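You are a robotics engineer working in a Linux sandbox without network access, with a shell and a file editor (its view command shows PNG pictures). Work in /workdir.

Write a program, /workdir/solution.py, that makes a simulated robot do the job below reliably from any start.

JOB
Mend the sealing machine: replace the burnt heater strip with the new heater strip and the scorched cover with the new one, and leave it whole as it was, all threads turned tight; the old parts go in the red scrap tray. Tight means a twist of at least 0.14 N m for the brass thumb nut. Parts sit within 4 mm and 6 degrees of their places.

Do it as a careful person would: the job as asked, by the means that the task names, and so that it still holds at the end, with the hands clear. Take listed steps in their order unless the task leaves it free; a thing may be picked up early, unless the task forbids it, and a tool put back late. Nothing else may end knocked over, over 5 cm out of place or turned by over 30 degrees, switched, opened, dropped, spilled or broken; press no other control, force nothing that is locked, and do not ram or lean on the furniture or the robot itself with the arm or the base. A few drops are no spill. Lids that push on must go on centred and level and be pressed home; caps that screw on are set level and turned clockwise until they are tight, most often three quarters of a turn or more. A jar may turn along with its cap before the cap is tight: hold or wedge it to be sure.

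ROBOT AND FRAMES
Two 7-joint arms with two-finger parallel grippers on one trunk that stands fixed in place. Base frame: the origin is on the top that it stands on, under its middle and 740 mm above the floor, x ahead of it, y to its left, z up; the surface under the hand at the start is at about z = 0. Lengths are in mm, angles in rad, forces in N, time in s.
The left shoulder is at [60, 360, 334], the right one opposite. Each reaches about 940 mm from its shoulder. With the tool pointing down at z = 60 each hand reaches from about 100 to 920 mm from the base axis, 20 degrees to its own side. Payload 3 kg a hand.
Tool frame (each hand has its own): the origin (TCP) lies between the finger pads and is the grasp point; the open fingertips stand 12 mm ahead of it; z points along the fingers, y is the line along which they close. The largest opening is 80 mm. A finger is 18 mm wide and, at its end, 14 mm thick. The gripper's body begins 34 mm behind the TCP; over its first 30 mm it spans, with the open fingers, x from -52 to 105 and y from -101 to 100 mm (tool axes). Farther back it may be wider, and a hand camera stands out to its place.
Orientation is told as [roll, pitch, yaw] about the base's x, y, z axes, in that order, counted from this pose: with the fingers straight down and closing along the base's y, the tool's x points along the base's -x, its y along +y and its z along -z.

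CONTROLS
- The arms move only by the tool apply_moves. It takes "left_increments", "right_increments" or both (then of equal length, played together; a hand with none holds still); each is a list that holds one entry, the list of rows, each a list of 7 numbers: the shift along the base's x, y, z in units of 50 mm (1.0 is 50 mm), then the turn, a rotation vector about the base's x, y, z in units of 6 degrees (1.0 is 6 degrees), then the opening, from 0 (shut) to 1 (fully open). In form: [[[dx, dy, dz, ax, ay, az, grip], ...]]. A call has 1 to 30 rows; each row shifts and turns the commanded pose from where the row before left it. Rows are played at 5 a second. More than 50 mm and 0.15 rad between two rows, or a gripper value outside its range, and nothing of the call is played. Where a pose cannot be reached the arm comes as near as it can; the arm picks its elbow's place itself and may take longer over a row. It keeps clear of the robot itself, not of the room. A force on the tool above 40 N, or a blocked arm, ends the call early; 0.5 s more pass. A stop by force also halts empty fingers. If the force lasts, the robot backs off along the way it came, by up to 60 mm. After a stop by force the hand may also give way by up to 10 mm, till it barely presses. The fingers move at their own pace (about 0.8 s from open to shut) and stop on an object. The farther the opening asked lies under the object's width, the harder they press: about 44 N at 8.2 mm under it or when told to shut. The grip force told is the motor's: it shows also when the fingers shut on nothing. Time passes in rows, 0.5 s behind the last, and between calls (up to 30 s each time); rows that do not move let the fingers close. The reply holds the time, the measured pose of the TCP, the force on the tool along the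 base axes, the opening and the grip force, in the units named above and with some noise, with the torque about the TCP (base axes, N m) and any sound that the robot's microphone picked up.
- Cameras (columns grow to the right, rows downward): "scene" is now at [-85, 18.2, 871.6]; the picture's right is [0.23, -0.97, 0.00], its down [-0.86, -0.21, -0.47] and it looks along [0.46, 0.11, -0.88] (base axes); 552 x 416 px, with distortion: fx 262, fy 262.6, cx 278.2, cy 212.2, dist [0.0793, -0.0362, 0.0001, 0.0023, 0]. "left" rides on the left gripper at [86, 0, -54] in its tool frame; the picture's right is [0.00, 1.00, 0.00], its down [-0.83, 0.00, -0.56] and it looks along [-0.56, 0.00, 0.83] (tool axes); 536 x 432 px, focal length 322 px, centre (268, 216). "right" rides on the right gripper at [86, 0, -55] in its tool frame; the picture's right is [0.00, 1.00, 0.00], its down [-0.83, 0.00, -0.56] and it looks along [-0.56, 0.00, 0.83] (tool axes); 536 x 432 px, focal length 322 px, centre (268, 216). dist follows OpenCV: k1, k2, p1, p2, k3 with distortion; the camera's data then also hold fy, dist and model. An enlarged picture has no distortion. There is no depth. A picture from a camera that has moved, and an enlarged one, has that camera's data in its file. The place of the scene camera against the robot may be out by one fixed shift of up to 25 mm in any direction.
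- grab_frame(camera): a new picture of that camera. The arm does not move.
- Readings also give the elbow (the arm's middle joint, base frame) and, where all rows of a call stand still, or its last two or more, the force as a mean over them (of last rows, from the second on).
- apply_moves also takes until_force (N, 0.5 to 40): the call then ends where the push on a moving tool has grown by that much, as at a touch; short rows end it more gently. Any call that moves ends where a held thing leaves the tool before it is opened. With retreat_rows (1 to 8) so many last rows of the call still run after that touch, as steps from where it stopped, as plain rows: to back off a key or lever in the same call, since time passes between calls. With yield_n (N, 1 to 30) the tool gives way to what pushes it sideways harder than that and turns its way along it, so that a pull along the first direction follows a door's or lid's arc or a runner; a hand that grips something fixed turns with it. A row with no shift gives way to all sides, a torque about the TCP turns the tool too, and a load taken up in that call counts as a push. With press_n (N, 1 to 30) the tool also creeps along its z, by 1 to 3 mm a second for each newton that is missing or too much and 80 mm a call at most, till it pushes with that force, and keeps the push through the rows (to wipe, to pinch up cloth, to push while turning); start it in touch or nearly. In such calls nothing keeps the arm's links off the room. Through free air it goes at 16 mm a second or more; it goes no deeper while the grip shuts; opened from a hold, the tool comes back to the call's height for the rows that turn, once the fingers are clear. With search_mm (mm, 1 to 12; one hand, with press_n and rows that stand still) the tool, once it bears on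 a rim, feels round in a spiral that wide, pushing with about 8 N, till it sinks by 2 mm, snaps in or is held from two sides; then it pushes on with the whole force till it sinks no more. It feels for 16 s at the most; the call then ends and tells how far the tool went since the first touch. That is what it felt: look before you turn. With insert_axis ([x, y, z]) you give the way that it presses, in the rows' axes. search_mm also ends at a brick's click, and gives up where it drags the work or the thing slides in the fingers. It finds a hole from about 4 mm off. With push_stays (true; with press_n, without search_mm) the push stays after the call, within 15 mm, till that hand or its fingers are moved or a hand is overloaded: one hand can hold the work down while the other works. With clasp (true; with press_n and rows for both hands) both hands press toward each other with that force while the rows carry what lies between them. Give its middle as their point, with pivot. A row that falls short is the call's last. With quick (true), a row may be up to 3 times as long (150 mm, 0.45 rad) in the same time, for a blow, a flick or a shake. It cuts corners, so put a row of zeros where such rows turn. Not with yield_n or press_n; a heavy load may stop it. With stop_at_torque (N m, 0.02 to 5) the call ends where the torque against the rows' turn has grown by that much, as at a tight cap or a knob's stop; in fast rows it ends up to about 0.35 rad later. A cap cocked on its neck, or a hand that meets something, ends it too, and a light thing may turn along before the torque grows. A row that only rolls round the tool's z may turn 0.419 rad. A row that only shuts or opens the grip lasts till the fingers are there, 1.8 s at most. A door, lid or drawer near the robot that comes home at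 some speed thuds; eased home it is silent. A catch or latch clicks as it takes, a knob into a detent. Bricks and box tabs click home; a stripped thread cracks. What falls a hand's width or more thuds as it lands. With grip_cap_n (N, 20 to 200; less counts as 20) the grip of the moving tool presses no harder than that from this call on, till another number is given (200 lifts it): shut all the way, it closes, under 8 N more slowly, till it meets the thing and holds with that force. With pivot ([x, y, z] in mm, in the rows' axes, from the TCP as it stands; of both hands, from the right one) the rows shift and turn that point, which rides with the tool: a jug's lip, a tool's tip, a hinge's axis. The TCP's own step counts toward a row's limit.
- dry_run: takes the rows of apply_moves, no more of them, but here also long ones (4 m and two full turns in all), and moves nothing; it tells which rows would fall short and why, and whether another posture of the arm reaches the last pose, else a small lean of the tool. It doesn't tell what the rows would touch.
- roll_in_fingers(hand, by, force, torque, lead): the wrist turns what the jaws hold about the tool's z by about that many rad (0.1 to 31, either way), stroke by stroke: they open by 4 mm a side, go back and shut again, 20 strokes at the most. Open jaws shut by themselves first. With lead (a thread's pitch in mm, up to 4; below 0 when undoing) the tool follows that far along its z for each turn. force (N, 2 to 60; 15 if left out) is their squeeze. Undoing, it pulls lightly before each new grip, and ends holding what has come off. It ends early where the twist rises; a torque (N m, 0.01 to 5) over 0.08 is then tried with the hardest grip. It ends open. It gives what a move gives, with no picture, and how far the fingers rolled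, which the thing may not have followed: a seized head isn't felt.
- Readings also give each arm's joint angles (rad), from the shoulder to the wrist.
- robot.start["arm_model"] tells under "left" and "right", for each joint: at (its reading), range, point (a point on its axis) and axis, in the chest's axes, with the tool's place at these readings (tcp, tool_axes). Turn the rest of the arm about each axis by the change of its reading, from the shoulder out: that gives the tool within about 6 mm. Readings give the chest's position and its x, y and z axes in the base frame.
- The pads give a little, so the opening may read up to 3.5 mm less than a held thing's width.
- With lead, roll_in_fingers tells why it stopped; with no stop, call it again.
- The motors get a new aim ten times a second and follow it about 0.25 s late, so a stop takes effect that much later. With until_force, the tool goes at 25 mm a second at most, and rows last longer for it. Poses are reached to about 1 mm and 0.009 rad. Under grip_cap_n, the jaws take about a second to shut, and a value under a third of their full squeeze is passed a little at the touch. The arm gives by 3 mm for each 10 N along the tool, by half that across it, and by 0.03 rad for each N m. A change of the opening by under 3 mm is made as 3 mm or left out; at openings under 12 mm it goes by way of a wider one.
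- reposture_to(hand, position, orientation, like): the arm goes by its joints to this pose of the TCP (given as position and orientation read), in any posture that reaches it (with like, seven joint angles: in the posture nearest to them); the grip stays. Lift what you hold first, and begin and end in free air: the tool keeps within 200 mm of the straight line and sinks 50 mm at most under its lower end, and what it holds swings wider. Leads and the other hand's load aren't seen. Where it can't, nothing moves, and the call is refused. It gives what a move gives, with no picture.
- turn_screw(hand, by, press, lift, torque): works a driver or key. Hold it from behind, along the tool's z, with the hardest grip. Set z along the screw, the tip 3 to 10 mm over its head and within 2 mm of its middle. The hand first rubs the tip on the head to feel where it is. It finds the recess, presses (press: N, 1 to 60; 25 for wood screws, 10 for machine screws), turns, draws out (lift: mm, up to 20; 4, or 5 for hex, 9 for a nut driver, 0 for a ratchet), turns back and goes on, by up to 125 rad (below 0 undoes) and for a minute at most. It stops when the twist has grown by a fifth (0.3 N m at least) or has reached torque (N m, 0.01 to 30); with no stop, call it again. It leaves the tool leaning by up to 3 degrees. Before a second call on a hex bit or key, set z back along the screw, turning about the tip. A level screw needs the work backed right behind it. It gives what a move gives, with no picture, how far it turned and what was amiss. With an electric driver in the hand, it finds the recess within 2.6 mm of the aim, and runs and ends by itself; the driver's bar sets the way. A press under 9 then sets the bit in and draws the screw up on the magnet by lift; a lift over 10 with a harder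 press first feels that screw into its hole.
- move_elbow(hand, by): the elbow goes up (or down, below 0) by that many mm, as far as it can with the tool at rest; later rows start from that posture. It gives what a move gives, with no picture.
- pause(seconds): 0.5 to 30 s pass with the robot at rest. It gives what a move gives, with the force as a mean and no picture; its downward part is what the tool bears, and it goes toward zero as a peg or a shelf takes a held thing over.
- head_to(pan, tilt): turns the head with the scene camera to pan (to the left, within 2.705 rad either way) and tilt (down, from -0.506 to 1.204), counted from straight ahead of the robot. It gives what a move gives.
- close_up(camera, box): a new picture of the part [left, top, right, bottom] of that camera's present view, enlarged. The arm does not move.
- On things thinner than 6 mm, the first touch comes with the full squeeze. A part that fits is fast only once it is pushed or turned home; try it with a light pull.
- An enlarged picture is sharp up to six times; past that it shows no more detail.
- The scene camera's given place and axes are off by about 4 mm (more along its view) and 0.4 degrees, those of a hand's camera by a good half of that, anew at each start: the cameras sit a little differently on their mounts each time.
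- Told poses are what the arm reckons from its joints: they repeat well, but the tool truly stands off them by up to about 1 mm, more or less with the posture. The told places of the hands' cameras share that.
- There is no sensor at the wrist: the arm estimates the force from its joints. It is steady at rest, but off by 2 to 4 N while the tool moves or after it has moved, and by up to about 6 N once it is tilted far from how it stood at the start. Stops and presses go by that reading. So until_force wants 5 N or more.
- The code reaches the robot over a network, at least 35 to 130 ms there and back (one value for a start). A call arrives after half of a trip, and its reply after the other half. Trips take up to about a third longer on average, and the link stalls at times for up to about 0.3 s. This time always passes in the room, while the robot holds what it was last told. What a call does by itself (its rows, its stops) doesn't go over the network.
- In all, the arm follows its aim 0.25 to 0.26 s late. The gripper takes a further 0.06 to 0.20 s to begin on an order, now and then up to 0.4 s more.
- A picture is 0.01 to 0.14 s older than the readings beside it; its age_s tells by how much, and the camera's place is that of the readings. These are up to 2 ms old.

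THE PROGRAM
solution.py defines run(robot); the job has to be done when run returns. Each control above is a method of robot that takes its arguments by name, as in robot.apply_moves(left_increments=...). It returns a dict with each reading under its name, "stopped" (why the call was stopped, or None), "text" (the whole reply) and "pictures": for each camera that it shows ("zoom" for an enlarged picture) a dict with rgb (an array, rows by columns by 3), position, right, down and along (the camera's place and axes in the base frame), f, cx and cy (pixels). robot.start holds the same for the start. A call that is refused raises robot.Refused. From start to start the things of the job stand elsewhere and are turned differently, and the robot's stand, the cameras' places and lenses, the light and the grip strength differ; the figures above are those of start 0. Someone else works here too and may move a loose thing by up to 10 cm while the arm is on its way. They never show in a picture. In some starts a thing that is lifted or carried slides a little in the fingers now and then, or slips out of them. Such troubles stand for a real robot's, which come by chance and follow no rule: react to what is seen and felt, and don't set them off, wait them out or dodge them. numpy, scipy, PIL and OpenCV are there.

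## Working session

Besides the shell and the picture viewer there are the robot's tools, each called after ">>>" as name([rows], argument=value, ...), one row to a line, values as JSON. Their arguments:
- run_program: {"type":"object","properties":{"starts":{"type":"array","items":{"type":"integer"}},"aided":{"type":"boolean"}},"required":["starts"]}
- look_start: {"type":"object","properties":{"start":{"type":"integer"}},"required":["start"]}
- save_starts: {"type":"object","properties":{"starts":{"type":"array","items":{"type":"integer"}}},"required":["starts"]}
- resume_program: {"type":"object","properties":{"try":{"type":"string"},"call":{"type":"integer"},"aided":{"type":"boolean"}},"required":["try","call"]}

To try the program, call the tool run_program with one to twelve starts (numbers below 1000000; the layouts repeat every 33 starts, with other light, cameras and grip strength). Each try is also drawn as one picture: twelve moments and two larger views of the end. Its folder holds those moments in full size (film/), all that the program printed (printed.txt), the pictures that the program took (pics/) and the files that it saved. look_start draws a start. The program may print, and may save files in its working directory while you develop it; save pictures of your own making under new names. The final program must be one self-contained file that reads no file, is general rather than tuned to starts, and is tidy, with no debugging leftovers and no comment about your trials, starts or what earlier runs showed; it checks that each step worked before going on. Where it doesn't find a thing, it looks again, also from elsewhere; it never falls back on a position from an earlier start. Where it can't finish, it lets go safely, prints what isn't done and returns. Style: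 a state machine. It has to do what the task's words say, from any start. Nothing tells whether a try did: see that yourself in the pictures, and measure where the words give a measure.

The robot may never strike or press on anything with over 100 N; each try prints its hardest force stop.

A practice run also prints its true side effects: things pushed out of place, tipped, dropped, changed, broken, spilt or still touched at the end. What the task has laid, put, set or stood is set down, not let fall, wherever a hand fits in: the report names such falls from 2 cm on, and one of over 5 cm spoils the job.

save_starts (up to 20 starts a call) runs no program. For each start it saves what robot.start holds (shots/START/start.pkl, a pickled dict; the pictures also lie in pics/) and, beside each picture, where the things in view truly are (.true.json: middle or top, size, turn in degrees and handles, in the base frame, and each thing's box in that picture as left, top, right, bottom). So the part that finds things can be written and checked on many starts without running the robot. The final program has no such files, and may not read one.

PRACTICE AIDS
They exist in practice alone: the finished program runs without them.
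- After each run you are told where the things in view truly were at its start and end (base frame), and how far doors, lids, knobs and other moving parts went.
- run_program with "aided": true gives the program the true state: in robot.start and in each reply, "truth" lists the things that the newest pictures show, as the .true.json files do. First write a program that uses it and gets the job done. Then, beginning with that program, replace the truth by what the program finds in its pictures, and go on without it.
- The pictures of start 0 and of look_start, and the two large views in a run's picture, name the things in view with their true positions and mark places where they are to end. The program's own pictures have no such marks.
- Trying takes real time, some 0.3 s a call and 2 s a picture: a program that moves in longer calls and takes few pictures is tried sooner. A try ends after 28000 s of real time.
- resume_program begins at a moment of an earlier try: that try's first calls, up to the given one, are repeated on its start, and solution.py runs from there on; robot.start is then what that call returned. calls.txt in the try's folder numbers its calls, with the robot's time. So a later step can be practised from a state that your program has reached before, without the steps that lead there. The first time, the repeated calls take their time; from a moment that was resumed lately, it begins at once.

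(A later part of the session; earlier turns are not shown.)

```bash
cd /workdir/src; cat d_hand.py e_room.py
```

```text
# ------------------------------------------------------------------------------------------------------------ a hand

FULL_OPENING = 80.0
ROWS_A_CALL = 30


class Setback(Exception):
    """Something went otherwise than planned; the step may be tried again."""


class Dropped(Setback):
    """The fingers have lost what they held."""


class Hand:
    """An arm with its gripper and its camera.

    aim and opening are what it was last told. load is the part that it holds, and held is that part's pose in the
    tool's frame.
    """

    def __init__(self, robot, side, readings):
        self.robot, self.side, self.readings = robot, side, readings
        self.sign = 1 if side == "left" else -1
        self.shoulder = np.array([60.0, 360.0 * self.sign, 334.0])
        self.aim, self.opening = self.pose, min(self.read("width"), FULL_OPENING)
        self.mount = self.white = self.load = self.held = None
        self.heard = ""

    def read(self, name):
        return self.readings[f"{self.side}_{name}"]

    @property
    def pose(self):
        turn = Rotation.from_euler("xyz", self.read("orientation")).as_matrix()
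        return rigid(turn @ FINGERS_DOWN, self.read("position"))

    def call(self, control, **arguments):
        reply = getattr(self.robot, control)(**arguments)
        self.readings.update(reply)
        self.heard += str(reply.get("heard", ""))
        return reply

    def bearing(self, pose):
        """The direction from the shoulder to a pose, in degrees."""
        return np.degrees(np.arctan2(*(pose[:3, 3] - self.shoulder)[1::-1]))

    def wrist_yaw(self, pose):
        """The tool's yaw, counted the way round that the wrist can turn."""
        middle = self.bearing(pose) - 45 * self.sign
        return middle + wrap(np.degrees(np.arctan2(-pose[0, 1], pose[1, 1])) - middle)

    def between(self, start, end, shares):
        """Poses at these shares of the straight way from start to end."""
        yaw, turn = self.wrist_yaw(start), self.wrist_yaw(end) - self.wrist_yaw(start)
        first, last = flat(yaw=-yaw) @ rigid(start[:3, :3]), flat(yaw=-yaw - turn) @ rigid(end[:3, :3])
        tilt, shift = np.degrees(turn_between(first, last)), end[:3, 3] - start[:3, 3]
        return [flat(*(start[:3, 3] + s * shift), yaw + s * turn) @ nudge([0, 0, 0, *(s * tilt)]) @ first
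                for s in shares]

    def swing(self, start, end):
        """The degrees that the tool turns from start to end."""
        return max(abs(self.wrist_yaw(end) - self.wrist_yaw(start)),
                   np.degrees(np.linalg.norm(turn_between(start, end))))

    def trace(self, corners, pace, turn=7.0):
        """Poses along a way through the corners, at most pace (mm) and turn (degrees) apart."""
        poses = []
        for start, end in zip(corners, corners[1:]):
            count = int(max(np.linalg.norm((end - start)[:3, 3]) / pace, self.swing(start, end) / turn) - 1e-6) + 1
            poses += self.between(start, end, np.arange(1, count + 1) / count)
        return poses

    def increments(self, steps):
        before = [self.aim] + [pose for pose, _ in steps]
        rows = [[*(pose - last)[:3, 3] / 50, *np.degrees(turn_between(last, pose)) / 6, opening / FULL_OPENING]
                for last, (pose, opening) in zip(before, steps)]
        return {f"{self.side}_increments": [np.array(rows).tolist()]}

    def reaches(self, poses):
        """How many of the poses the arm would reach, one after the other."""
        report = self.robot.dry_run(**self.increments([(pose, self.opening) for pose in poses]))["text"]
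        short = re.search(r"row (\d+)", report)
        return int(short.group(1)) - 1 if short else len(poses)

    def play(self, steps, **options):
        """Go through the steps, each a pose and an opening. Tells whether it was stopped on the way."""
        for first in range(0, len(steps), ROWS_A_CALL):
            batch = steps[first:first + ROWS_A_CALL]
            reply = self.call("apply_moves", **self.increments(batch), **options)
            halted = bool(reply["stopped"]) or any("out of reach" in key for key in reply)
            self.aim, self.opening = self.pose if halted else batch[-1][0], batch[-1][1]
            if self.load and self.read("width") < self.load.hold.width - 3:
                raise Dropped(f"the {self.load.name} has left the fingers")
            if halted:
                return True
        return False

    def move(self, *corners, pace=40.0, opening=None, **options):
        """Go straight from corner to corner, and wait a row at each so that it is not cut."""
        poses = []
        for start, end in zip([self.aim, *corners], corners):
            if not np.allclose(start, end, atol=1e-6) or not poses:
                poses += self.trace([start, end], pace) + [end]
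        return self.play([(pose, self.opening if opening is None else opening) for pose in poses], **options)

    def feel(self, rise, pace=0.7, force=6.0):
        """Go slowly up or down. Tells whether that much force came up before the end."""
        return self.move(raised(self.aim, rise), pace=pace, until_force=force)

    def grip(self, opening):
        self.play([(self.aim, opening)] * 2)

    def rolled(self, degrees, opening):
        """Steps that roll the tool about its own axis, clockwise as seen from behind it."""
        count = int(abs(degrees) / 23) + 1
        return [(self.aim @ flat(yaw=degrees * (i + 1) / count), opening) for i in range(count)]

    def twist(self):
        """The torque about the upright, as the mean of a few readings."""
        return np.mean([self.call("pause", seconds=0.5)[f"{self.side}_torque"][2] for _ in range(4)])

    def settle(self, goal, points, tolerance=0.35, tries=6):
        """Come down onto the goal, aiming off against the joints' play till the points (tool frame) are there."""
        aim = goal
        for _ in range(tries):
            if self.move(raised(aim, 3), aim):
                raise Setback(f"the {self.side} hand was stopped on its way")
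            if np.linalg.norm((moved(goal, points) - moved(self.pose, points))[:, :2], axis=1).max() < tolerance:
                return
            turn = Rotation.from_rotvec(0.75 * turn_between(self.pose, goal)).as_matrix()
            aim = rigid(turn @ aim[:3, :3], aim[:3, 3] + 0.75 * (goal - self.pose)[:3, 3])

    def take_posture(self, joints):
        """Keep the tool where it is, and bring the arm near these joint angles."""
        orientation = Rotation.from_matrix(self.aim[:3, :3] @ FINGERS_DOWN).as_euler("xyz")
        self.call("reposture_to", hand=self.side, position=self.aim[:3, 3].tolist(),
                  orientation=orientation.tolist(), like=list(joints))
        self.aim = self.pose

    def raise_elbow(self):
        """The elbow sinks sideways with every sweep of the arm, which costs the wrist some of its range."""
        if abs(self.read("joint angles")[2]) > 0.6:
            self.call("move_elbow", hand=self.side, by=120)
            self.aim = self.pose

    def calibrate(self):
        """Find the camera's true place on the gripper from where it sees the open fingers."""
        picture = self.call("grab_frame", camera=self.side)["pictures"][self.side]
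        axes = Rotation.from_matrix(np.array([picture["right"], picture["down"], picture["along"]]).T).as_matrix()
        view = View(picture, inv(self.pose) @ rigid(axes, picture["position"]))
        pads = fit([view], pad_lines(FULL_OPENING), np.eye(4), (8, 8, 8, 0, 0, 0), loose=(0, 0, 0, 0.3, 0.05, 0.3))
        if pads.support < 0.75:
            raise Setback(f"the {self.side} camera does not make out the fingers")
        self.mount, self.white = inv(pads.pose) @ view.camera, view.white

    def view(self, box=None):
        """What the hand's camera sees, or the box of it enlarged."""
        if box is None:
            picture = self.call("grab_frame", camera=self.side)["pictures"][self.side]
        else:
            picture = self.call("close_up", camera=self.side, box=box)["pictures"]["zoom"]
        return View(picture, self.pose @ self.mount, [(fingers(self.read("width")), self.pose)], self.white)
# -------------------------------------------------------------------------------------------- the room and its ways

def skin(solids, spacing=9.0):
    """Points spread over the edges and faces of the solids."""
    lines = [np.linspace(a, b, int(np.linalg.norm(b - a) / spacing) + 2)
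             for solid in solids for face in ConvexHull(solid.corners).simplices
             for a, b in itertools.combinations(solid.corners[face], 2)]
    points = np.concatenate([solid.corners for solid in solids] + lines)
    return points[np.unique(np.rint(points / spacing), axis=0, return_index=True)[1]]


def gaps(points, poses, things):
    """For each pose of the points, how far they keep from the things."""
    cloud = (np.array(poses) @ np.c_[points, np.ones(len(points))].T).astype(np.float32)
    least = np.full(len(poses), np.inf)
    for solids, pose in things:
        for planes in (solid.planes for solid in solids if solid.planes is not None):
            least = np.minimum(least, ((planes @ inv(pose)).astype(np.float32) @ cloud).max(1).min(1))
    return least


def elbow_slack(hand, pose):
    """How much nearer to the shoulder the wrist could come before the elbow is fully bent."""
    axis = pose[:3, 2]
    inward = hand.shoulder - (pose[:3, 3] - 207 * axis)
    return np.linalg.norm(inward - 88 * unit(inward - axis * (inward @ axis))) - 212


class Room:
    """Where each thing was last seen or left, and how a hand gets past them."""

    def __init__(self):
        self.at = {}
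        self.body = skin(HAND_BODY)

    def on_sealer(self, pose):
        x, y, z = (inv(self.at[SEALER]) @ pose)[:3, 3]
        return abs(x) < 150 and -85 < y < 35 and DECK - 5 < z < 90

    def note(self, part, pose):
        """Keep a thing's new pose; what lies on the sealer goes along with it."""
        if part is SEALER and SEALER in self.at:
            for rider in [other for other, place in self.at.items() if self.on_sealer(place)]:
                self.at[rider] = pose @ inv(self.at[SEALER]) @ self.at[rider]
        self.at[part] = pose

    def seat(self, part):
        return self.at[SEALER] @ part.seat

    def things(self, *without):
        """The solids of what may hide a thing or stand in the way, each with its pose."""
        known = [(TRAY_WALLS if part is TRAY else part.solids, pose)
                 for part, pose in self.at.items() if part not in without]
        return known + ([(SEALER_ARM, self.at[SEALER])] if SEALER in self.at else [])

    def obstacles(self, *without):
        leaflet = ([LEAFLET_ROOM], self.at[SEALER]) if SEALER in self.at else ([ALL_THINGS], np.eye(4))
        return [(FIXTURES, np.eye(4)), leaflet, *self.things(*without)]

    def has_room(self, pose, part):
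        """Whether the hand's body is clear of everything at this pose."""
        return gaps(self.body, [pose], self.obstacles(part))[0] > 2

    def ways(self, hand, goal):
        """Ways to the goal as lists of corners, from the best on: short, and well clear of everything."""
        load = [] if hand.load is None else [moved(hand.held, skin([hand.load.bulk]))]
        points = np.concatenate([self.body, skin(fingers(hand.read("width"))), *load])
        things = [([LOW_THINGS], np.eye(4)), *self.obstacles(hand.load)]
        start, queue = hand.aim, []
        least_gap = min(3, *gaps(points, [start, goal], things)) - 1
        sideways = unit(np.cross((0, 0, 1), (goal - start)[:3, 3]))
        for height in np.arange(min(start[2, 3], goal[2, 3]), 400, 20):
            up, over = (raised(pose, max(height - pose[2, 3], 0)) for pose in (start, goal))
            for aside, turned in itertools.product((0, -60, 60, -130, 130, -200, 200), (0.5, 0, 1)):
                via = rigid(hand.between(up, over, [turned])[0][:3, :3], (up + over)[:3, 3] / 2 + aside * sideways)
                corners = [start, up, via, over, goal]
                length = sum(np.linalg.norm((b - a)[:3, 3]) for a, b in zip(corners, corners[1:]))
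                fall = 3 * via[2, 3] if hand.load else 0
                heapq.heappush(queue, (length + fall + 10 * abs(turned - 0.5), len(queue), False, corners))
        while queue:
            cost, number, judged, corners = heapq.heappop(queue)
            if judged:
                yield corners
                continue
            poses = hand.trace(corners, 15)
            gap, slack = gaps(points, poses, things), np.array([elbow_slack(hand, pose) for pose in poses])
            if gap.min() > least_gap:
                cramped = (np.maximum(18 - gap, 0) ** 2).sum() + (np.maximum(10 - slack, 0) ** 2).sum() / 4
                heapq.heappush(queue, (cost + cramped, number, True, corners))

    def route(self, hand, goal, then=()):
        """A way to the goal that the arm can follow, and go on from to the poses in then; or None."""
        for corners in itertools.islice(self.ways(hand, goal), 5):
            poses = hand.trace([*corners, *then], 120, 30)
            if hand.reaches(poses) == len(poses):
                return corners
        return None

    def travel(self, hand, goal, then=(), opening=None):
        """Take the hand to the goal if there is a way, and tell whether there was."""
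        corners = self.route(hand, goal, then)
        if corners and hand.move(*corners[1:], opening=opening):
            raise Setback(f"the {hand.side} hand was stopped on its way")
        return corners is not None
```

```bash
cd /workdir/src; cat f_skills.py
```

```text
# ------------------------------------------------------------------------------------------- finding, taking, putting

HIGH_HOVER, LOW_HOVER = 85.0, 32.0


def backed(pose, by):
    """A tool pose drawn back along its own axis."""
    return pose @ flat(z=-by)


def level(pose, height):
    return flat(*pose[:2, 3], height, heading(pose))


def lookouts(hand, centre, height):
    """Tool poses from which the camera looks down on a place, and then on what lies around it."""
    for x, y in ((0, 0), (0, -130), (0, 130), (130, 0), (-60, 0)):
        yield tool_at(centre[0] + x + 25, centre[1] + y, height, 0, 30)


class Worker:
    """What both hands can do with any part."""

    def __init__(self, robot):
        readings = dict(robot.start)
        self.left, self.right = Hand(robot, "left", readings), Hand(robot, "right", readings)
        self.room = Room()
        self.at = self.room.at

    def go(self, hand, goal, **options):
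        if not self.room.travel(hand, goal, **options):
            raise Setback(f"the {hand.side} hand finds no way")

    def look(self, hand, box=None):
        """A view from the hand; a whole one also tells anew how its load lies in the fingers."""
        view = hand.view(box)
        if hand.load and box is None:
            self.check_hold(hand, view)
        if hand.load:
            view.screens.append(([hand.load.bulk], hand.pose @ hand.held))
        return view

    def check_hold(self, hand, view):
        part = hand.load
        spans = (3, 0, 0, 0, 0, 0) if part in NUTS else (7, 0, 2, 0, 2, 0)
        loose = (0, 0.3, 0.3, 0, 0, 0) if part in NUTS else (0, 0.3, 0, 0, 0, 0.5)
        seen = fit([view], part.solids, hand.pose @ hand.held, spans, loose=loose)
        if seen.support > 0.6:
            hand.held = inv(hand.pose) @ seen.pose

    def match(self, views, part, pose, span=4.0, held=None):
        """Fit a part that lies level near a pose. Its support is nil where the colour is wrong."""
        others = self.room.things(part, held)
        spans = (span, span, 0, 0, 0, 0 if part in NUTS else 2)
        seen = fit(views, part.solids, pose, spans, others, loose=(0, 0, 0.7, 0, 0, 0))
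        coloured = colour_share(views[0], part, seen.pose, others) > 0.4
        return seen._replace(pose=level(seen.pose, pose[2, 3]), support=seen.support * coloured)

    def spot(self, hand, part, reach=130.0, swing=20.0):
        """Look for a part where it was left, and else around there. Tells how far it was off, or None."""
        view, known = self.look(hand), self.at[part]
        enough = 0.5 if part in (SEALER, WHOLE_SEALER) else 0.65
        best = self.match([view], part, known, held=hand.load)
        if best.support < enough + 0.1 or reach > 130:
            rivals = [self.match([view], part, guess, held=hand.load)
                      for guess in candidates(view, part, known, reach, 0 if part in NUTS else swing)]
            rivals = [seen for seen in rivals if seen.spread[:2].max() < 1.5 and not self.taken(part, seen.pose)]
            best = max([best, *rivals], key=lambda seen: seen.support + 0.15 * (seen is best and reach <= 130))
        if best.support < enough:
            return None
        self.room.note(part, best.pose)
        return distance(best.pose, known) + abs(np.radians(heading(inv(known) @ best.pose))) * part.length / 2

    def taken(self, part, pose):
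        """Whether another part of the same kind is known to lie there."""
        return any(other is not part and other.length == part.length and distance(place, pose) < 12
                   for other, place in self.at.items())

    def seek(self, hand, part, reach=160.0, swing=35.0):
        """Look down on a part's surroundings from one place after the other till it is found."""
        for height in (230, 350):
            for lookout in lookouts(hand, self.at[part][:2, 3], height):
                if self.room.travel(hand, lookout) and self.spot(hand, part, reach, swing) is not None:
                    return
        raise Setback(f"the {part.name} is nowhere to be seen")

    def turns(self, hand, part, pose):
        """The poses that are the same to the part, the handiest first: with the camera toward the hand's own arm."""
        if part in NUTS:
            return [pose @ flat(yaw=yaw) for yaw in (0, 30, -30, 60, -60, 90)]
        return sorted((pose, pose @ flat(yaw=180)), key=lambda way: abs(wrap(heading(way) - hand.bearing(way))))

    def hover(self, hand, part):
        """Bring the hand over a part. Returns the grasp in the part's frame."""
        along, height, lean, opening, _ = part.hold
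        grasp = tool_at(-along, 0, height, 0, lean)
        for pose in self.turns(hand, part, self.at[part]):
            goal = pose @ grasp
            if self.room.has_room(goal, part) and self.room.travel(hand, backed(goal, HIGH_HOVER), [goal], opening):
                self.at[part] = pose
                return grasp
        raise Setback(f"the {hand.side} hand cannot get at the {part.name}")

    def close_in(self, hand, part, grasp):
        """From the hover, bring the open fingers round the part, watching that it stays. Tells whether they are."""
        on_studs = part in STRIPS and distance(self.at[part], self.room.seat(part)) < 2
        watched = SEALER if on_studs else part
        for back in (LOW_HOVER, 0):
            off = self.spot(hand, watched)
            if off is None:
                hand.move(backed(hand.aim, HIGH_HOVER - LOW_HOVER))
                self.seek(hand, watched)
            if off is None or off > 8:
                return False
            goal = self.at[part] @ grasp
            if back:
                hand.move(backed(goal, back))
            else:
                hand.settle(backed(goal, LOW_HOVER), [(0, 0, 0), (0, 40, 0)], 0.6, 3)
        start = hand.aim
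        if not hand.move(backed(start, -LOW_HOVER), pace=2.5, until_force=8):
            off = self.spot(hand, watched)
            if off is not None and off < 3:
                return True
        hand.move(backed(start, 20))
        return False

    def close_on(self, hand, part):
        """Shut the fingers on a part, and tell whether they have it."""
        hand.grip(0)
        if abs(hand.read("width") - part.hold.width) > 2.2:
            hand.grip(part.hold.opening)
            return False
        lying = self.at.pop(part)
        lying = flat(*lying[:3, 3], heading(lying) + wrap(hand.wrist_yaw(hand.pose) - heading(lying)))
        hand.load, hand.held = part, inv(hand.pose) @ lying
        hand.held[1, 3] = 0
        return True

    def take(self, hand, part, pull=12.0):
        """Pick a part up, with no more than that pull."""
        for _ in range(6):
            grasp = self.hover(hand, part)
            hand.raise_elbow()
            if self.close_in(hand, part, grasp):
                if self.close_on(hand, part):
                    break
                hand.move(backed(hand.aim, HIGH_HOVER))
        else:
            raise Setback(f"the fingers do not get hold of the {part.name}")
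        if hand.feel(24, 1.5, pull):
            self.let_go(hand)
            raise Setback(f"the {part.name} does not come free")
        hand.move(raised(hand.aim, 10))

    def let_go(self, hand):
        """Open the fingers and draw back."""
        part = hand.load
        self.at[part], hand.load = hand.pose @ hand.held, None
        hand.grip(part.hold.opening)
        hand.move(backed(hand.aim, 20), pace=10)
        hand.move(backed(hand.aim, HIGH_HOVER - 20))

    def lower_onto(self, hand, place, above, tolerance=0.35):
        """Lower the load from that far above a place till it touches. Returns how far it then is above the place."""
        goal, half = place @ inv(hand.held), hand.load.length / 2
        hand.settle(raised(goal, above), moved(hand.held, [(-half, 0, 0), (half, 0, 0)]), tolerance)
        hand.feel(goal[2, 3] - hand.pose[2, 3] - 6)
        return hand.pose[2, 3] - goal[2, 3]

    def put(self, hand, places):
        """Set the load down on the first of the places, as a function lists them, that the hand can get to."""
        part = hand.load
        for _ in range(3):
            for place in places():
                goal = place @ inv(hand.held)
                if self.room.has_room(goal, part) and self.room.travel(hand, raised(goal, 40), [goal]):
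                    break
            else:
                raise Setback(f"there is no room for the {part.name}")
            self.look(hand)
            tips = moved(inv(hand.held), fingers(0)[0].corners)[:, 2].min()
            if abs(self.lower_onto(hand, raised(place, max(-tips, 0)), 8, 1.5)) < 3.5:
                self.let_go(hand)
                self.at[part] = place
                return
            hand.move(raised(goal, 40))
        raise Setback(f"the {part.name} does not come to lie")
```

```bash
cd /workdir/src; cat g_job.py
```

```text
# ------------------------------------------------------------------------------------------------------------ the job

RUNNING_GRIP, STROKE_OPENING = 15.2, 29.0
TIGHT_TWIST = 0.28
ASIDE = {"left": tool_at(520, 440, 420), "right": tool_at(400, -250, 350)}
# The left arm's joints for work, and with its shoulder turned away so that the right hand gets at the left nut.
LEFT_AT_WORK = (-0.25, -0.3, 0.1, 2.17, 0.0, 1.27, -0.2)
LEFT_TUCKED_AWAY = (1.0, -0.57, -0.97, 2.14, -0.47, 1.37, 0.2)


class Job(Worker):
    """The state machine. Each state is a method that returns the next state's name."""

    def survey(self):
        for hand in (self.right, self.left):
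            hand.move(raised(hand.aim, max(350 - hand.aim[2, 3], 0)), opening=FULL_OPENING)
        self.find_all(self.right, tool_at(230, 40, 355, 0, 20),
                      {WHOLE_SEALER: flat(250, 100, 0, 90), TRAY: flat(290, -180)})
        self.at[SEALER] = self.at.pop(WHOLE_SEALER)
        for part in AS_FOUND:
            self.at[part] = self.room.seat(part)
        self.tuck_left_away()
        return "frame_off"

    def find_all(self, hand, lookout, windows):
        self.go(hand, lookout)
        if hand.mount is None:
            hand.calibrate()
        for part, window in windows.items():
            self.at[part] = window
            if self.spot(hand, part, 180, 35) is None:
                self.seek(hand, part)

    def tuck_left_away(self):
        self.go(self.left, ASIDE["left"], opening=FULL_OPENING)
        self.left.take_posture(LEFT_TUCKED_AWAY)

    def bring_left_in(self):
        if distance(self.right.aim, ASIDE["right"]) > 20:
            self.go(self.right, ASIDE["right"])
        if distance(self.left.aim, ASIDE["left"]) < 20:
            self.left.take_posture(LEFT_AT_WORK)

    def confirm(self, hand, part):
        """See that a part lies where it was just left."""
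        if self.spot(hand, part) is None:
            self.seek(hand, part)

    def frame_off(self):
        hand = self.right
        if not hand.load:
            self.take(hand, FRAME, pull=32)
        self.put(hand, self.free_places)
        self.confirm(hand, FRAME)
        return "old_cover_out"

    def free_places(self):
        """Places on the table for the frame, the roomiest first."""
        places = [flat(x, y, 0, yaw) for x in range(330, 601, 30) for y in range(-380, -59, 20)
                  for yaw in (0, 45, 90, -45) if 330 < np.hypot(x - 60, y + 360) < 650]
        outline = skin([block(both(102), both(48), (0, 24))], 12)
        room = gaps(outline, places, [([TRAY.bulk], self.at[TRAY]), *self.room.obstacles(FRAME)])
        ends = np.array([moved(place, FRAME.bulk.corners)[:, :2] for place in places])
        edge = np.minimum(ends - TABLE[0], TABLE[1] - ends).min((1, 2))
        far = np.array([distance(place, self.at[SEALER]) for place in places])
        score = np.minimum(np.minimum(room, edge), 40) - far / 15
        return [places[i] for i in np.argsort(-score)[:12] if room[i] > 5 and edge[i] > 0]

    def scrap(self, part, spots):
        """Take an old part to the first of these spots in the scrap tray that the hand gets to."""
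        hand = self.right
        if not hand.load:
            self.take(hand, part)
        self.go(hand, raised(self.at[TRAY] @ tool_at(40, 0, 0, 0, 30), 190))
        self.confirm(hand, TRAY)
        self.put(hand, lambda: [self.at[TRAY] @ flat(x, y, TRAY_FLOOR) for x, y in spots])
        self.confirm(hand, part)
        inside = np.abs(moved(inv(self.at[TRAY]) @ self.at[part], part.bulk.corners)).max(0)
        if inside[0] > 151 or inside[1] > 71:
            raise Setback(f"the {part.name} is not in the tray")

    def old_cover_out(self):
        self.scrap(OLD_COVER, [(30, -35), (50, -35), (0, -35)])
        return "right_nut_off"

    def over_stud(self, nut):
        """Bring the right hand over a nut's stud. Returns the yaws between which it can roll there."""
        hand, seat = self.right, self.room.seat(nut)
        toward_left_arm = self.left.bearing(seat) + 180
        middle = toward_left_arm if nut is LEFT_NUT else heading(seat) - 20
        low, high = (tool_at(*seat[:2, 3], seat[2, 3] + above, middle) for above in (nut.hold.height, 46))
        self.go(hand, high, then=[low], opening=None if hand.load else nut.hold.opening)
        hand.raise_elbow()
        free = [min(hand.reaches([pose @ flat(yaw=-side * yaw) for yaw in range(0, 101, 5)]) for pose in (low, high))
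                for side in SIDES]
        ends = [middle + side * (5 * count - 15) for side, count in zip(SIDES, free)]
        if ends[1] - ends[0] < 30:
            raise Setback(f"there is no room to turn the {nut.name}")
        return ends

    def locate_stud(self, nut, ends, solids):
        """From two sides, where the stud or the nut on it truly is."""
        hand, views, close_ups = self.right, [], []
        middle, half = np.mean(ends), min(np.ptp(ends) / 2, 40)
        for yaw in (middle - half, middle + half):
            hand.move(tool_at(*hand.aim[:3, 3], yaw))
            views.append(self.look(hand))
            u, v = views[-1].pixels(moved(self.room.seat(nut), (0, 0, 7)))
            close_ups.append(self.look(hand, [int(u - 80), int(v - 64), int(u + 80), int(v + 65)]))
        sealer = self.match(views, SEALER, self.at[SEALER], held=hand.load)
        if sealer.support > 0.3:
            self.room.note(SEALER, sealer.pose)
        seen = fit(close_ups, solids, self.room.seat(nut), (2.5, 2.5, 0, 0, 0, 0), loose=(0, 0, 0.5, 0, 0, 0))
        if seen.support < 0.4:
            raise Setback(f"the place of the {nut.name} is not to be made out")
        return level(seen.pose, self.room.seat(nut)[2, 3])

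    def stroke(self, degrees, grip, rise):
        """Grip the nut and turn it, then let go and roll back."""
        hand = self.right
        start, forth = hand.aim, hand.rolled(degrees, grip)
        back = [(pose, STROKE_OPENING) for pose, _ in reversed(forth)] + [(start, STROKE_OPENING)]
        return [(start, grip), *forth, forth[-1]], back + [(raised(start, rise), STROKE_OPENING)]

    def unscrew(self, nut):
        hand = self.right
        ends = self.over_stud(nut)
        seat = self.locate_stud(nut, ends, nut.solids)
        sweep_, grasp = np.ptp(ends), tool_at(*seat[:2, 3], seat[2, 3] + nut.hold.height, np.mean(ends))
        hand.settle(raised(grasp, 22), [(0, 0, 0)], 0.3)
        if hand.feel(-22, 2.5, 8):
            raise Setback(f"the fingers do not get round the {nut.name}")
        hand.play(hand.rolled(sweep_ / 2, STROKE_OPENING))
        risen = 0.0
        for turns in (7.0, 1.0, 1.0, 2.0):
            for _ in range(int(np.ceil(360 * turns / sweep_))):
                rise = min(THREAD_PITCH * sweep_ / 360, THREAD_LENGTH - risen)
                turn, back = self.stroke(-sweep_, RUNNING_GRIP if risen else 0, rise)
                if hand.play(turn + back):
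                    raise Setback(f"the hand was stopped while undoing the {nut.name}")
                risen += rise
            hand.play(hand.rolled(-sweep_ / 2, STROKE_OPENING))
            self.at[nut], start = level(flat(*seat[:2, 3]), seat[2, 3] + risen), hand.aim
            if not self.close_on(hand, nut):
                raise Setback(f"the {nut.name} is not between the fingers")
            if not hand.feel(14, 1.0, 8):
                hand.move(raised(hand.aim, 14))
                return
            hand.load = None
            hand.grip(STROKE_OPENING)
            hand.move(start)
            hand.play(hand.rolled(sweep_ / 2, STROKE_OPENING))
        raise Setback(f"the {nut.name} does not come off")

    def nut_off(self, nut):
        hand = self.right
        if not hand.load:
            self.unscrew(nut)
        self.put(hand, lambda: [self.at[SEALER] @ NUT_RESTS[nut]])
        self.confirm(hand, nut)

    def right_nut_off(self):
        self.nut_off(RIGHT_NUT)
        return "left_nut_off"

    def left_nut_off(self):
        self.nut_off(LEFT_NUT)
        return "old_strip_out"

    def old_strip_out(self):
        self.scrap(OLD_STRIP, [(0, 25), (0, 12), (0, 40)])
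        return "find_spares"

    def find_spares(self):
        self.bring_left_in()
        self.find_all(self.left, tool_at(330, 460, 320, 0, 30),
                      {NEW_STRIP: flat(300, 420, RESTS), NEW_COVER: flat(300, 480, TRAY_FLOOR)})
        return "new_strip_on"

    def fit_on(self, hand, part, above, slack):
        """Carry a part to its seat on the sealer, and lower it till it bears there."""
        turn = flat(yaw=180 if hand is self.left else 0)
        for attempt in range(5):
            goal = self.room.seat(part) @ turn @ inv(hand.held)
            self.go(hand, flat(*self.at[SEALER][:2, 1] * 25) @ raised(goal, above + 15), then=[goal])
            hand.raise_elbow()
            self.confirm(hand, SEALER)
            place = self.room.seat(part) @ turn
            if self.lower_onto(hand, place, above) < slack:
                return place
            hand.move(raised(hand.aim, above + 10), pace=4)
        raise Setback(f"the {part.name} does not go onto its seat")

    def left_puts_on(self, part, above):
        hand = self.left
        self.bring_left_in()
        if not hand.load:
            self.take(hand, part)
        place = self.fit_on(hand, part, above, 2.5)
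        self.let_go(hand)
        self.at[part] = place
        self.confirm(hand, part)
        self.tuck_left_away()

    def new_strip_on(self):
        self.left_puts_on(NEW_STRIP, 23)
        return "left_nut_on"

    def nut_on(self, nut):
        hand = self.right
        if not hand.load:
            self.take(hand, nut)
        for attempt in range(5):
            ends = self.over_stud(nut)
            seat = self.locate_stud(nut, ends, STUD)
            place = flat(*seat[:2, 3], seat[2, 3] + THREAD_LENGTH, np.mean(ends))
            if self.lower_onto(hand, place, 13, 0.25) < 2.5:
                break
            hand.move(raised(hand.aim, 18), pace=4)
        else:
            raise Setback(f"the {nut.name} does not go onto its stud")
        hand.load, self.at[nut] = None, place
        sweep_ = np.ptp(ends)
        hand.grip(STROKE_OPENING)
        hand.play(hand.rolled(-sweep_ / 2, STROKE_OPENING))
        sunk = 0.0
        for _ in range(int(360 * 9 / sweep_)):
            sink = min(THREAD_PITCH * sweep_ / 360, THREAD_LENGTH - sunk)
            start = hand.aim
            turn, back = self.stroke(sweep_, RUNNING_GRIP, -sink)
            if hand.play(turn, stop_at_torque=0.25):
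                break
            hand.play(back)
            sunk += sink
        hand.grip(STROKE_OPENING)
        hand.move(start)
        self.tighten(nut, sweep_)
        self.at[nut] = self.room.seat(nut)
        hand.move(raised(hand.aim, 30), pace=10)

    def tighten(self, nut, sweep_):
        hand = self.right
        for _ in range(3):
            start = hand.aim
            slack = hand.twist()
            hand.grip(0)
            for _ in range(int(min(sweep_, 48) / 4)):
                hand.play(hand.rolled(4, 0) * 2)
                if hand.read("torque")[2] - slack > TIGHT_TWIST - 0.08 and hand.twist() - slack > TIGHT_TWIST:
                    hand.grip(STROKE_OPENING)
                    return
            hand.grip(STROKE_OPENING)
            hand.move(start)
        raise Setback(f"the {nut.name} does not get tight")

    def left_nut_on(self):
        self.nut_on(LEFT_NUT)
        return "right_nut_on"

    def right_nut_on(self):
        self.nut_on(RIGHT_NUT)
        return "new_cover_on"

    def new_cover_on(self):
        self.left_puts_on(NEW_COVER, 19)
        return "frame_on"

    def frame_on(self):
        hand = self.right
        if not hand.load:
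            self.take(hand, FRAME)
        place = self.fit_on(hand, FRAME, 20, 3.5)
        self.let_go(hand)
        self.at[FRAME] = place
        self.confirm(hand, FRAME)
        return "frame_home"

    def frame_home(self):
        hand = self.right
        rails = self.room.seat(FRAME) @ tool_at(0, 0, 20)
        hand.move(raised(rails, 25), opening=29)
        hand.settle(raised(rails, 10), [(0, 0, 0)], 0.6, 3)
        hand.feel(-14)
        hand.heard = ""
        hand.play([(hand.aim, hand.opening)] * 12, press_n=28)
        hand.aim = hand.pose
        hand.move(raised(hand.aim, 60), pace=10)
        if "snap" not in hand.heard:
            raise Setback("the frame did not click home")
        return "inspect"

    def inspect(self):
        self.go(self.right, tool_at(230, 40, 355, 0, 20), opening=FULL_OPENING)
        self.confirm(self.right, SEALER)
        return "done"

    def recover(self):
        for hand in (self.left, self.right):
            if hand.load and hand.read("width") < hand.load.hold.width - 3:
                self.at[hand.load], hand.load = hand.pose @ hand.held, None

    def work(self, state="survey"):
        setbacks = Counter()
        while state != "done":
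            try:
                state = getattr(self, state)()
            except (Setback, self.left.robot.Refused) as trouble:
                print(f"{state}: {trouble}")
                setbacks[state] += 1
                if setbacks[state] > 1 or isinstance(trouble, Dropped):
                    return
                self.recover()


def run(robot):
    Job(robot).work()
```

```bash
cd /workdir; cat tools/build.py tools/devhook.py tools/lg.sh tools/show.py tools/off.py tools/sub.py
```

```text
#!/usr/bin/env python3
"""build.py [dev [state.pkl] [extra.py]] | final"""
import glob,sys
src='\n\n'.join(open(f).read() for f in sorted(glob.glob('/workdir/src/*.py')))
if sys.argv[1]=='dev':
    res=[a for a in sys.argv[2:] if a.endswith('.pkl')]; ex=[a for a in sys.argv[2:] if a.endswith('.py')]
    src+='\n__SRC__=%r\n__RESUME__=%r\n'%(open('/workdir/src/g_job.py').read(),open(res[0],'rb').read() if res else None)+open('/workdir/tools/devhook.py').read()+''.join(open(e).read() for e in ex)
compile(src,'s','exec'); open('/workdir/solution.py','w').write(src)


# ---------------------------------------------------------------- dev only
import json, pickle, time, traceback, os
np.set_printoptions(suppress=True, precision=2, linewidth=250)
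_log = open('log.txt', 'w'); _print = print
def L(*a): _print(*a, file=_log); _log.flush()
def print(*a): _print(*a); L('PRINT', *a)
_G = dict(t=0, calls=0, truth=[], pic=0, job=None)
def _ps(P):
    r = Rotation.from_matrix(P[:3, :3]).as_euler('xyz', degrees=True); return '(%.1f %.1f %.1f | %.1f %.1f %.2f)' % (*P[:3, 3], *r)
class _Proxy:
    def __init__(s, r): s.r = r; s.start = r.start; s.Refused = r.Refused
    def __getattr__(s, n):
        def f(**kw):
            _G['calls'] += 1
            try: rep = getattr(s.r, n)(**kw)
            except s.r.Refused as e: L('  REFUSED', n, e); raise
            _G['t'] = rep.get('time_s', _G['t'])
            if 'truth' in rep and rep.get('pictures'): _G['truth'] = rep['truth']
            if n == 'dry_run':
                if 'every' not in rep['text']: L('  dry', rep['text'][:170].replace('\n', ' '))
            elif n not in ('grab_frame', 'close_up'):
                h = kw.get('hand') or ('left' if 'left_increments' in kw else 'right')
                o = {k: v for k, v in kw.items() if 'increments' not in k and k not in ('hand', 'position', 'orientation', 'like')}
                x = {k[:25]: v for k, v in rep.items() if k in ('heard',) or 'reach' in k}
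                R = Rotation.from_euler('xyz', rep[h + '_orientation']).as_euler('ZYX', degrees=True)
                L('  #%d %.1f %s %s n%d' % (_G['calls'], _G['t'], h[0].upper(), n[:5], len(kw.get(h + '_increments', [[]])[0])), rep[h + '_position'], R.round(1), 'F', rep[h + '_contact_force'], 'Tz', rep[h + '_torque'][2], 'w', rep[h + '_width'], 'q', np.array(rep[h + '_joint angles']).round(1)[[0, 2, 6]], o or '', (rep['stopped'] or '')[:90], x or '')
            return rep
        return f
_NAMES = {'whole sealer': 'bar sealer', 'sealer': 'bar sealer', 'scrap tray': 'red scrap tray', 'burnt strip': 'burnt heater strip', 'new strip': 'new heater strip', 'left nut': 'brass thumb nut', 'right nut': 'brass thumb nut'}
def _terr(part, pose):
    T = [t for t in _G['truth'] if t['name'] == _NAMES.get(part.name, part.name)]
    if not T: return ''
    t = min(T, key=lambda t: np.linalg.norm(np.array(t.get('centre', t.get('top'))[:2]) - pose[:2, 3]))
    if part in (SEALER, WHOLE_SEALER): P = flat(*t['centre'][:2], 0, t['yaw'] + 180) @ flat(0, 25)
    elif part is TRAY: P = flat(*t.get('centre', t.get('top'))[:2], 0, t['yaw'] + 90)
    else: P = flat(*t['centre'][:2], t['foot_top_z'][0], t['yaw'])
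    return 'truth err %s %.2f tilt %s' % ((pose - P)[:3, 3].round(1), wrap(heading(pose) - heading(P), 180), t.get('tilt'))
_fit = fit
_ALL = [WHOLE_SEALER, SEALER, TRAY, FRAME, OLD_COVER, NEW_COVER, OLD_STRIP, NEW_STRIP, *NUTS]
def fit(views, solids, pose, spans=LYING, others=(), loose=None):
    r = _fit(views, solids, pose, spans, others, loose)
    part = next((p for p in _ALL if p.solids is solids), None)
    L('    fit', part.name if part else '-', 'pic', [getattr(v, 'n', -1) for v in views], 'd', _ps(inv(pose) @ r.pose), 's%.2f n%d' % (r.support, r.seen), 'sp', r.spread[:3], _terr(part, r.pose) if part else '')
    with open('fits.pkl', 'ab') as f: pickle.dump(dict(part=part.name if part else None, pics=[getattr(v, 'n', -1) for v in views], screens=[[([s.corners for s in so], p) for so, p in v.screens] for v in views], prior=pose, pose=r.pose, spans=spans, loose=loose, support=r.support, at={p.name: q for p, q in _G['job'].at.items()}), f)
    return r
_view = Hand.view
def _v(self, box=None):
    v = _view(self, box); _G['pic'] += 1; v.n = _G['pic']
    cv2.imwrite('v%03d.png' % v.n, v.rgb[:, :, ::-1].astype(np.uint8))
    with open('views.pkl', 'ab') as f: pickle.dump(dict(n=v.n, camera=v.camera, f=v.f, cx=v.middle[0] + .5, cy=v.middle[1] + .5, white=v.white, tool=self.pose, width=self.read('width'), load=self.load and self.load.name, held=self.held, truth=_G['truth']), f)
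    return v
Hand.view = _v
def _wrap(cls, name):
    g = getattr(cls, name)
    def f(self, *a, **k):
        d = ' '.join(x.name if isinstance(x, Part) else x.side if isinstance(x, Hand) else '' for x in a); t = time.process_time()
        if name in _STATES:
            L('== STATE', name, 'call', _G['calls'], 't', _G['t'])
            st = {k: ({p.name: q for p, q in v.items()} if isinstance(v, dict) else v) for k, v in vars(self).items() if k not in ('left', 'right', 'room')}
            pickle.dump(dict(job=st, hands={h.side: dict(aim=h.aim, opening=h.opening, mount=h.mount, white=h.white, load=h.load and h.load.name, held=h.held) for h in (self.left, self.right)}, state=name, call=_G['calls']), open('state_%s_%d.pkl' % (name, _G['calls']), 'wb'))
        r = g(self, *a, **k)
        if name not in _STATES: L('  <', name, d, '->', _ps(r) if isinstance(r, np.ndarray) and r.shape == (4, 4) else np.round(r, 2) if isinstance(r, float) or name == 'over_stud' else (' '.join(str(c[:3, 3].round()) for c in r[1:]) if name == 'route' and r else r), '[%.1fs]' % (time.process_time() - t))
        return r
    setattr(cls, name, f)
_STATES = [n for n, v in vars(Job).items() if callable(v) and v.__code__.co_argcount == 1 and ('return "' in __SRC__.split('def %s(self)' % n)[1].split('\n    def ')[0])]
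for _n in _STATES: _wrap(Job, _n)
for _c, _ns in ((Worker, 'spot seek close_in close_on lower_onto'), (Job, 'over_stud locate_stud'), (Room, 'route'), (Hand, 'twist')):
    for _n in _ns.split():
        if hasattr(_c, _n): _wrap(_c, _n)
def run(robot):
    robot = _Proxy(robot); job = _G['job'] = Job(robot); state = 'survey'
    if __RESUME__:
        S = pickle.loads(__RESUME__); N = {p.name: p for p in _ALL}; state = S['state']; _G['calls'] = S['call']
        for k, v in S['job'].items():
            if isinstance(v, dict): getattr(job, k).update({N[p]: q for p, q in v.items()})
            else: setattr(job, k, v)
        for h in (job.left, job.right): vars(h).update(S['hands'][h.side]); h.load = N.get(h.load)
    try: job.work(state)
    except Exception: print(traceback.format_exc()[-900:])
    L('END t', _G['t'], 'calls', _G['calls'], 'cpu', time.process_time()); _print('t', _G['t'])
#!/bin/bash
# lg.sh run from to  : compact log (no plain moves)
f=$(ls -d /workdir/runs/$1)/log.txt
sed -n "/${2:-STATE survey}/,/${3:-END t}/p" $f | grep -v "^  #" | sed 's/truth err/TE/; s/ \[[0-9.]*s\]//; s/ sp \[[^]]*\]//; s/  */ /g; s/-0\.0 /0 /g; s/ 0\.0 / 0 /g' | cut -c1-150
from off import *
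# show.py run scale pic[:fitindex] ...
r=Run(sys.argv[1]); sc=float(sys.argv[2]); ims=[]
for a in sys.argv[3:]:
    n,k=(list(map(int,a.split(':')))+[0])[:2]; F=r.fits(n); v=r.view(n)
    if not F or k<0: ims.append(cv2.resize(v.rgb[:,:,::-1].astype(np.uint8),None,fx=sc,fy=sc)); continue
    f=F[k]; part=ALL.get(f['part']); inhand=part is not None and part.name==v.p['load']; v=r.view(n,not inhand)
    so=part.solids if part else STUD
    ims.append(marked(v,so,f['pose'],[] if inhand or not part else r.room(f).things(part,ALL.get(v.p['load'])),scale=sc))
sheet(ims,min(len(ims),3 if sc<=1 else 2))
import os; os.environ.setdefault('PARTS','abcdef')
from dv import *
ALL={p.name:p for p in [WHOLE_SEALER,SEALER,TRAY,FRAME,OLD_COVER,NEW_COVER,OLD_STRIP,NEW_STRIP,*NUTS]}
def many(f):
    o=[]; f=open(f,'rb')
    while True:
        try: o.append(pickle.load(f))
        except EOFError: return o
class Run:
    def __init__(s,n):
        s.d=glob.glob(f'/workdir/runs/{n}')[0]; s.V={v['n']:v for v in many(s.d+'/views.pkl')}; s.F=many(s.d+'/fits.pkl')
    def view(s,n,load=True):
        p=dict(s.V[n]); p['rgb']=cv2.imread(s.d+'/v%03d.png'%n)[:,:,::-1].copy()
        v=View(p,p['camera'],[(fingers(p['width']),p['tool'])],p['white']); v.p=p; v.n=n
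        if p['load'] and load: v.screens.append(([ALL[p['load']].bulk],p['tool']@p['held']))
        return v
    def fits(s,n): return [f for f in s.F if n in f['pics']]
    def room(s,f):
        r=Room(); r.at.update({ALL[k]:q for k,q in f['at'].items()}); return r
def tpose(t):
    if t['name']=='bar sealer': return flat(*t['centre'][:2],0,t['yaw']+180)@flat(0,25)
    if t['name']=='red scrap tray': return flat(*t.get('centre',t.get('top'))[:2],0,wrap(t['yaw']+90,180))
    return flat(*t['centre'][:2],t['foot_top_z'][0],wrap(t['yaw'],180))
def truth(v,name): return [tpose(t) for t in v.p['truth'] if t['name']==name]
def marked(v,solids,pose,others=(),scale=2,crop=None):
    im=cv2.resize(v.rgb[:,:,::-1].astype(np.uint8),None,fx=scale,fy=scale,interpolation=cv2.INTER_CUBIC)
    m=visible_marks(v,solids,pose,others)
    if len(m.points):
        o,pk=nearest_edges(edge_profiles(v,pose,m,4)[0],4); px=(v.pixels(moved(pose,m.points))+.5)*scale-.5
        for (u,w),a,b in zip(px,o,pk): cv2.circle(im,(int(u*16),int(w*16)),20,(0,255,0) if abs(a)<1.2 and b>.02 else (0,255,255) if abs(a)<1.2 else (0,0,255),-1,cv2.LINE_AA,4)
        if crop: lo=np.maximum(px.min(0)-crop,0).astype(int); hi=(px.max(0)+crop).astype(int); im=im[lo[1]:hi[1],lo[0]:hi[0]]
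    return im
def sub(f,a,b,n=1):
    import glob
    p=glob.glob('/workdir/src/'+f+'*.py')[0]; s=open(p).read(); assert s.count(a)>=1,(f,a); assert n==0 or s.count(a)==n,(s.count(a),a); open(p,'w').write(s.replace(a,b))
```

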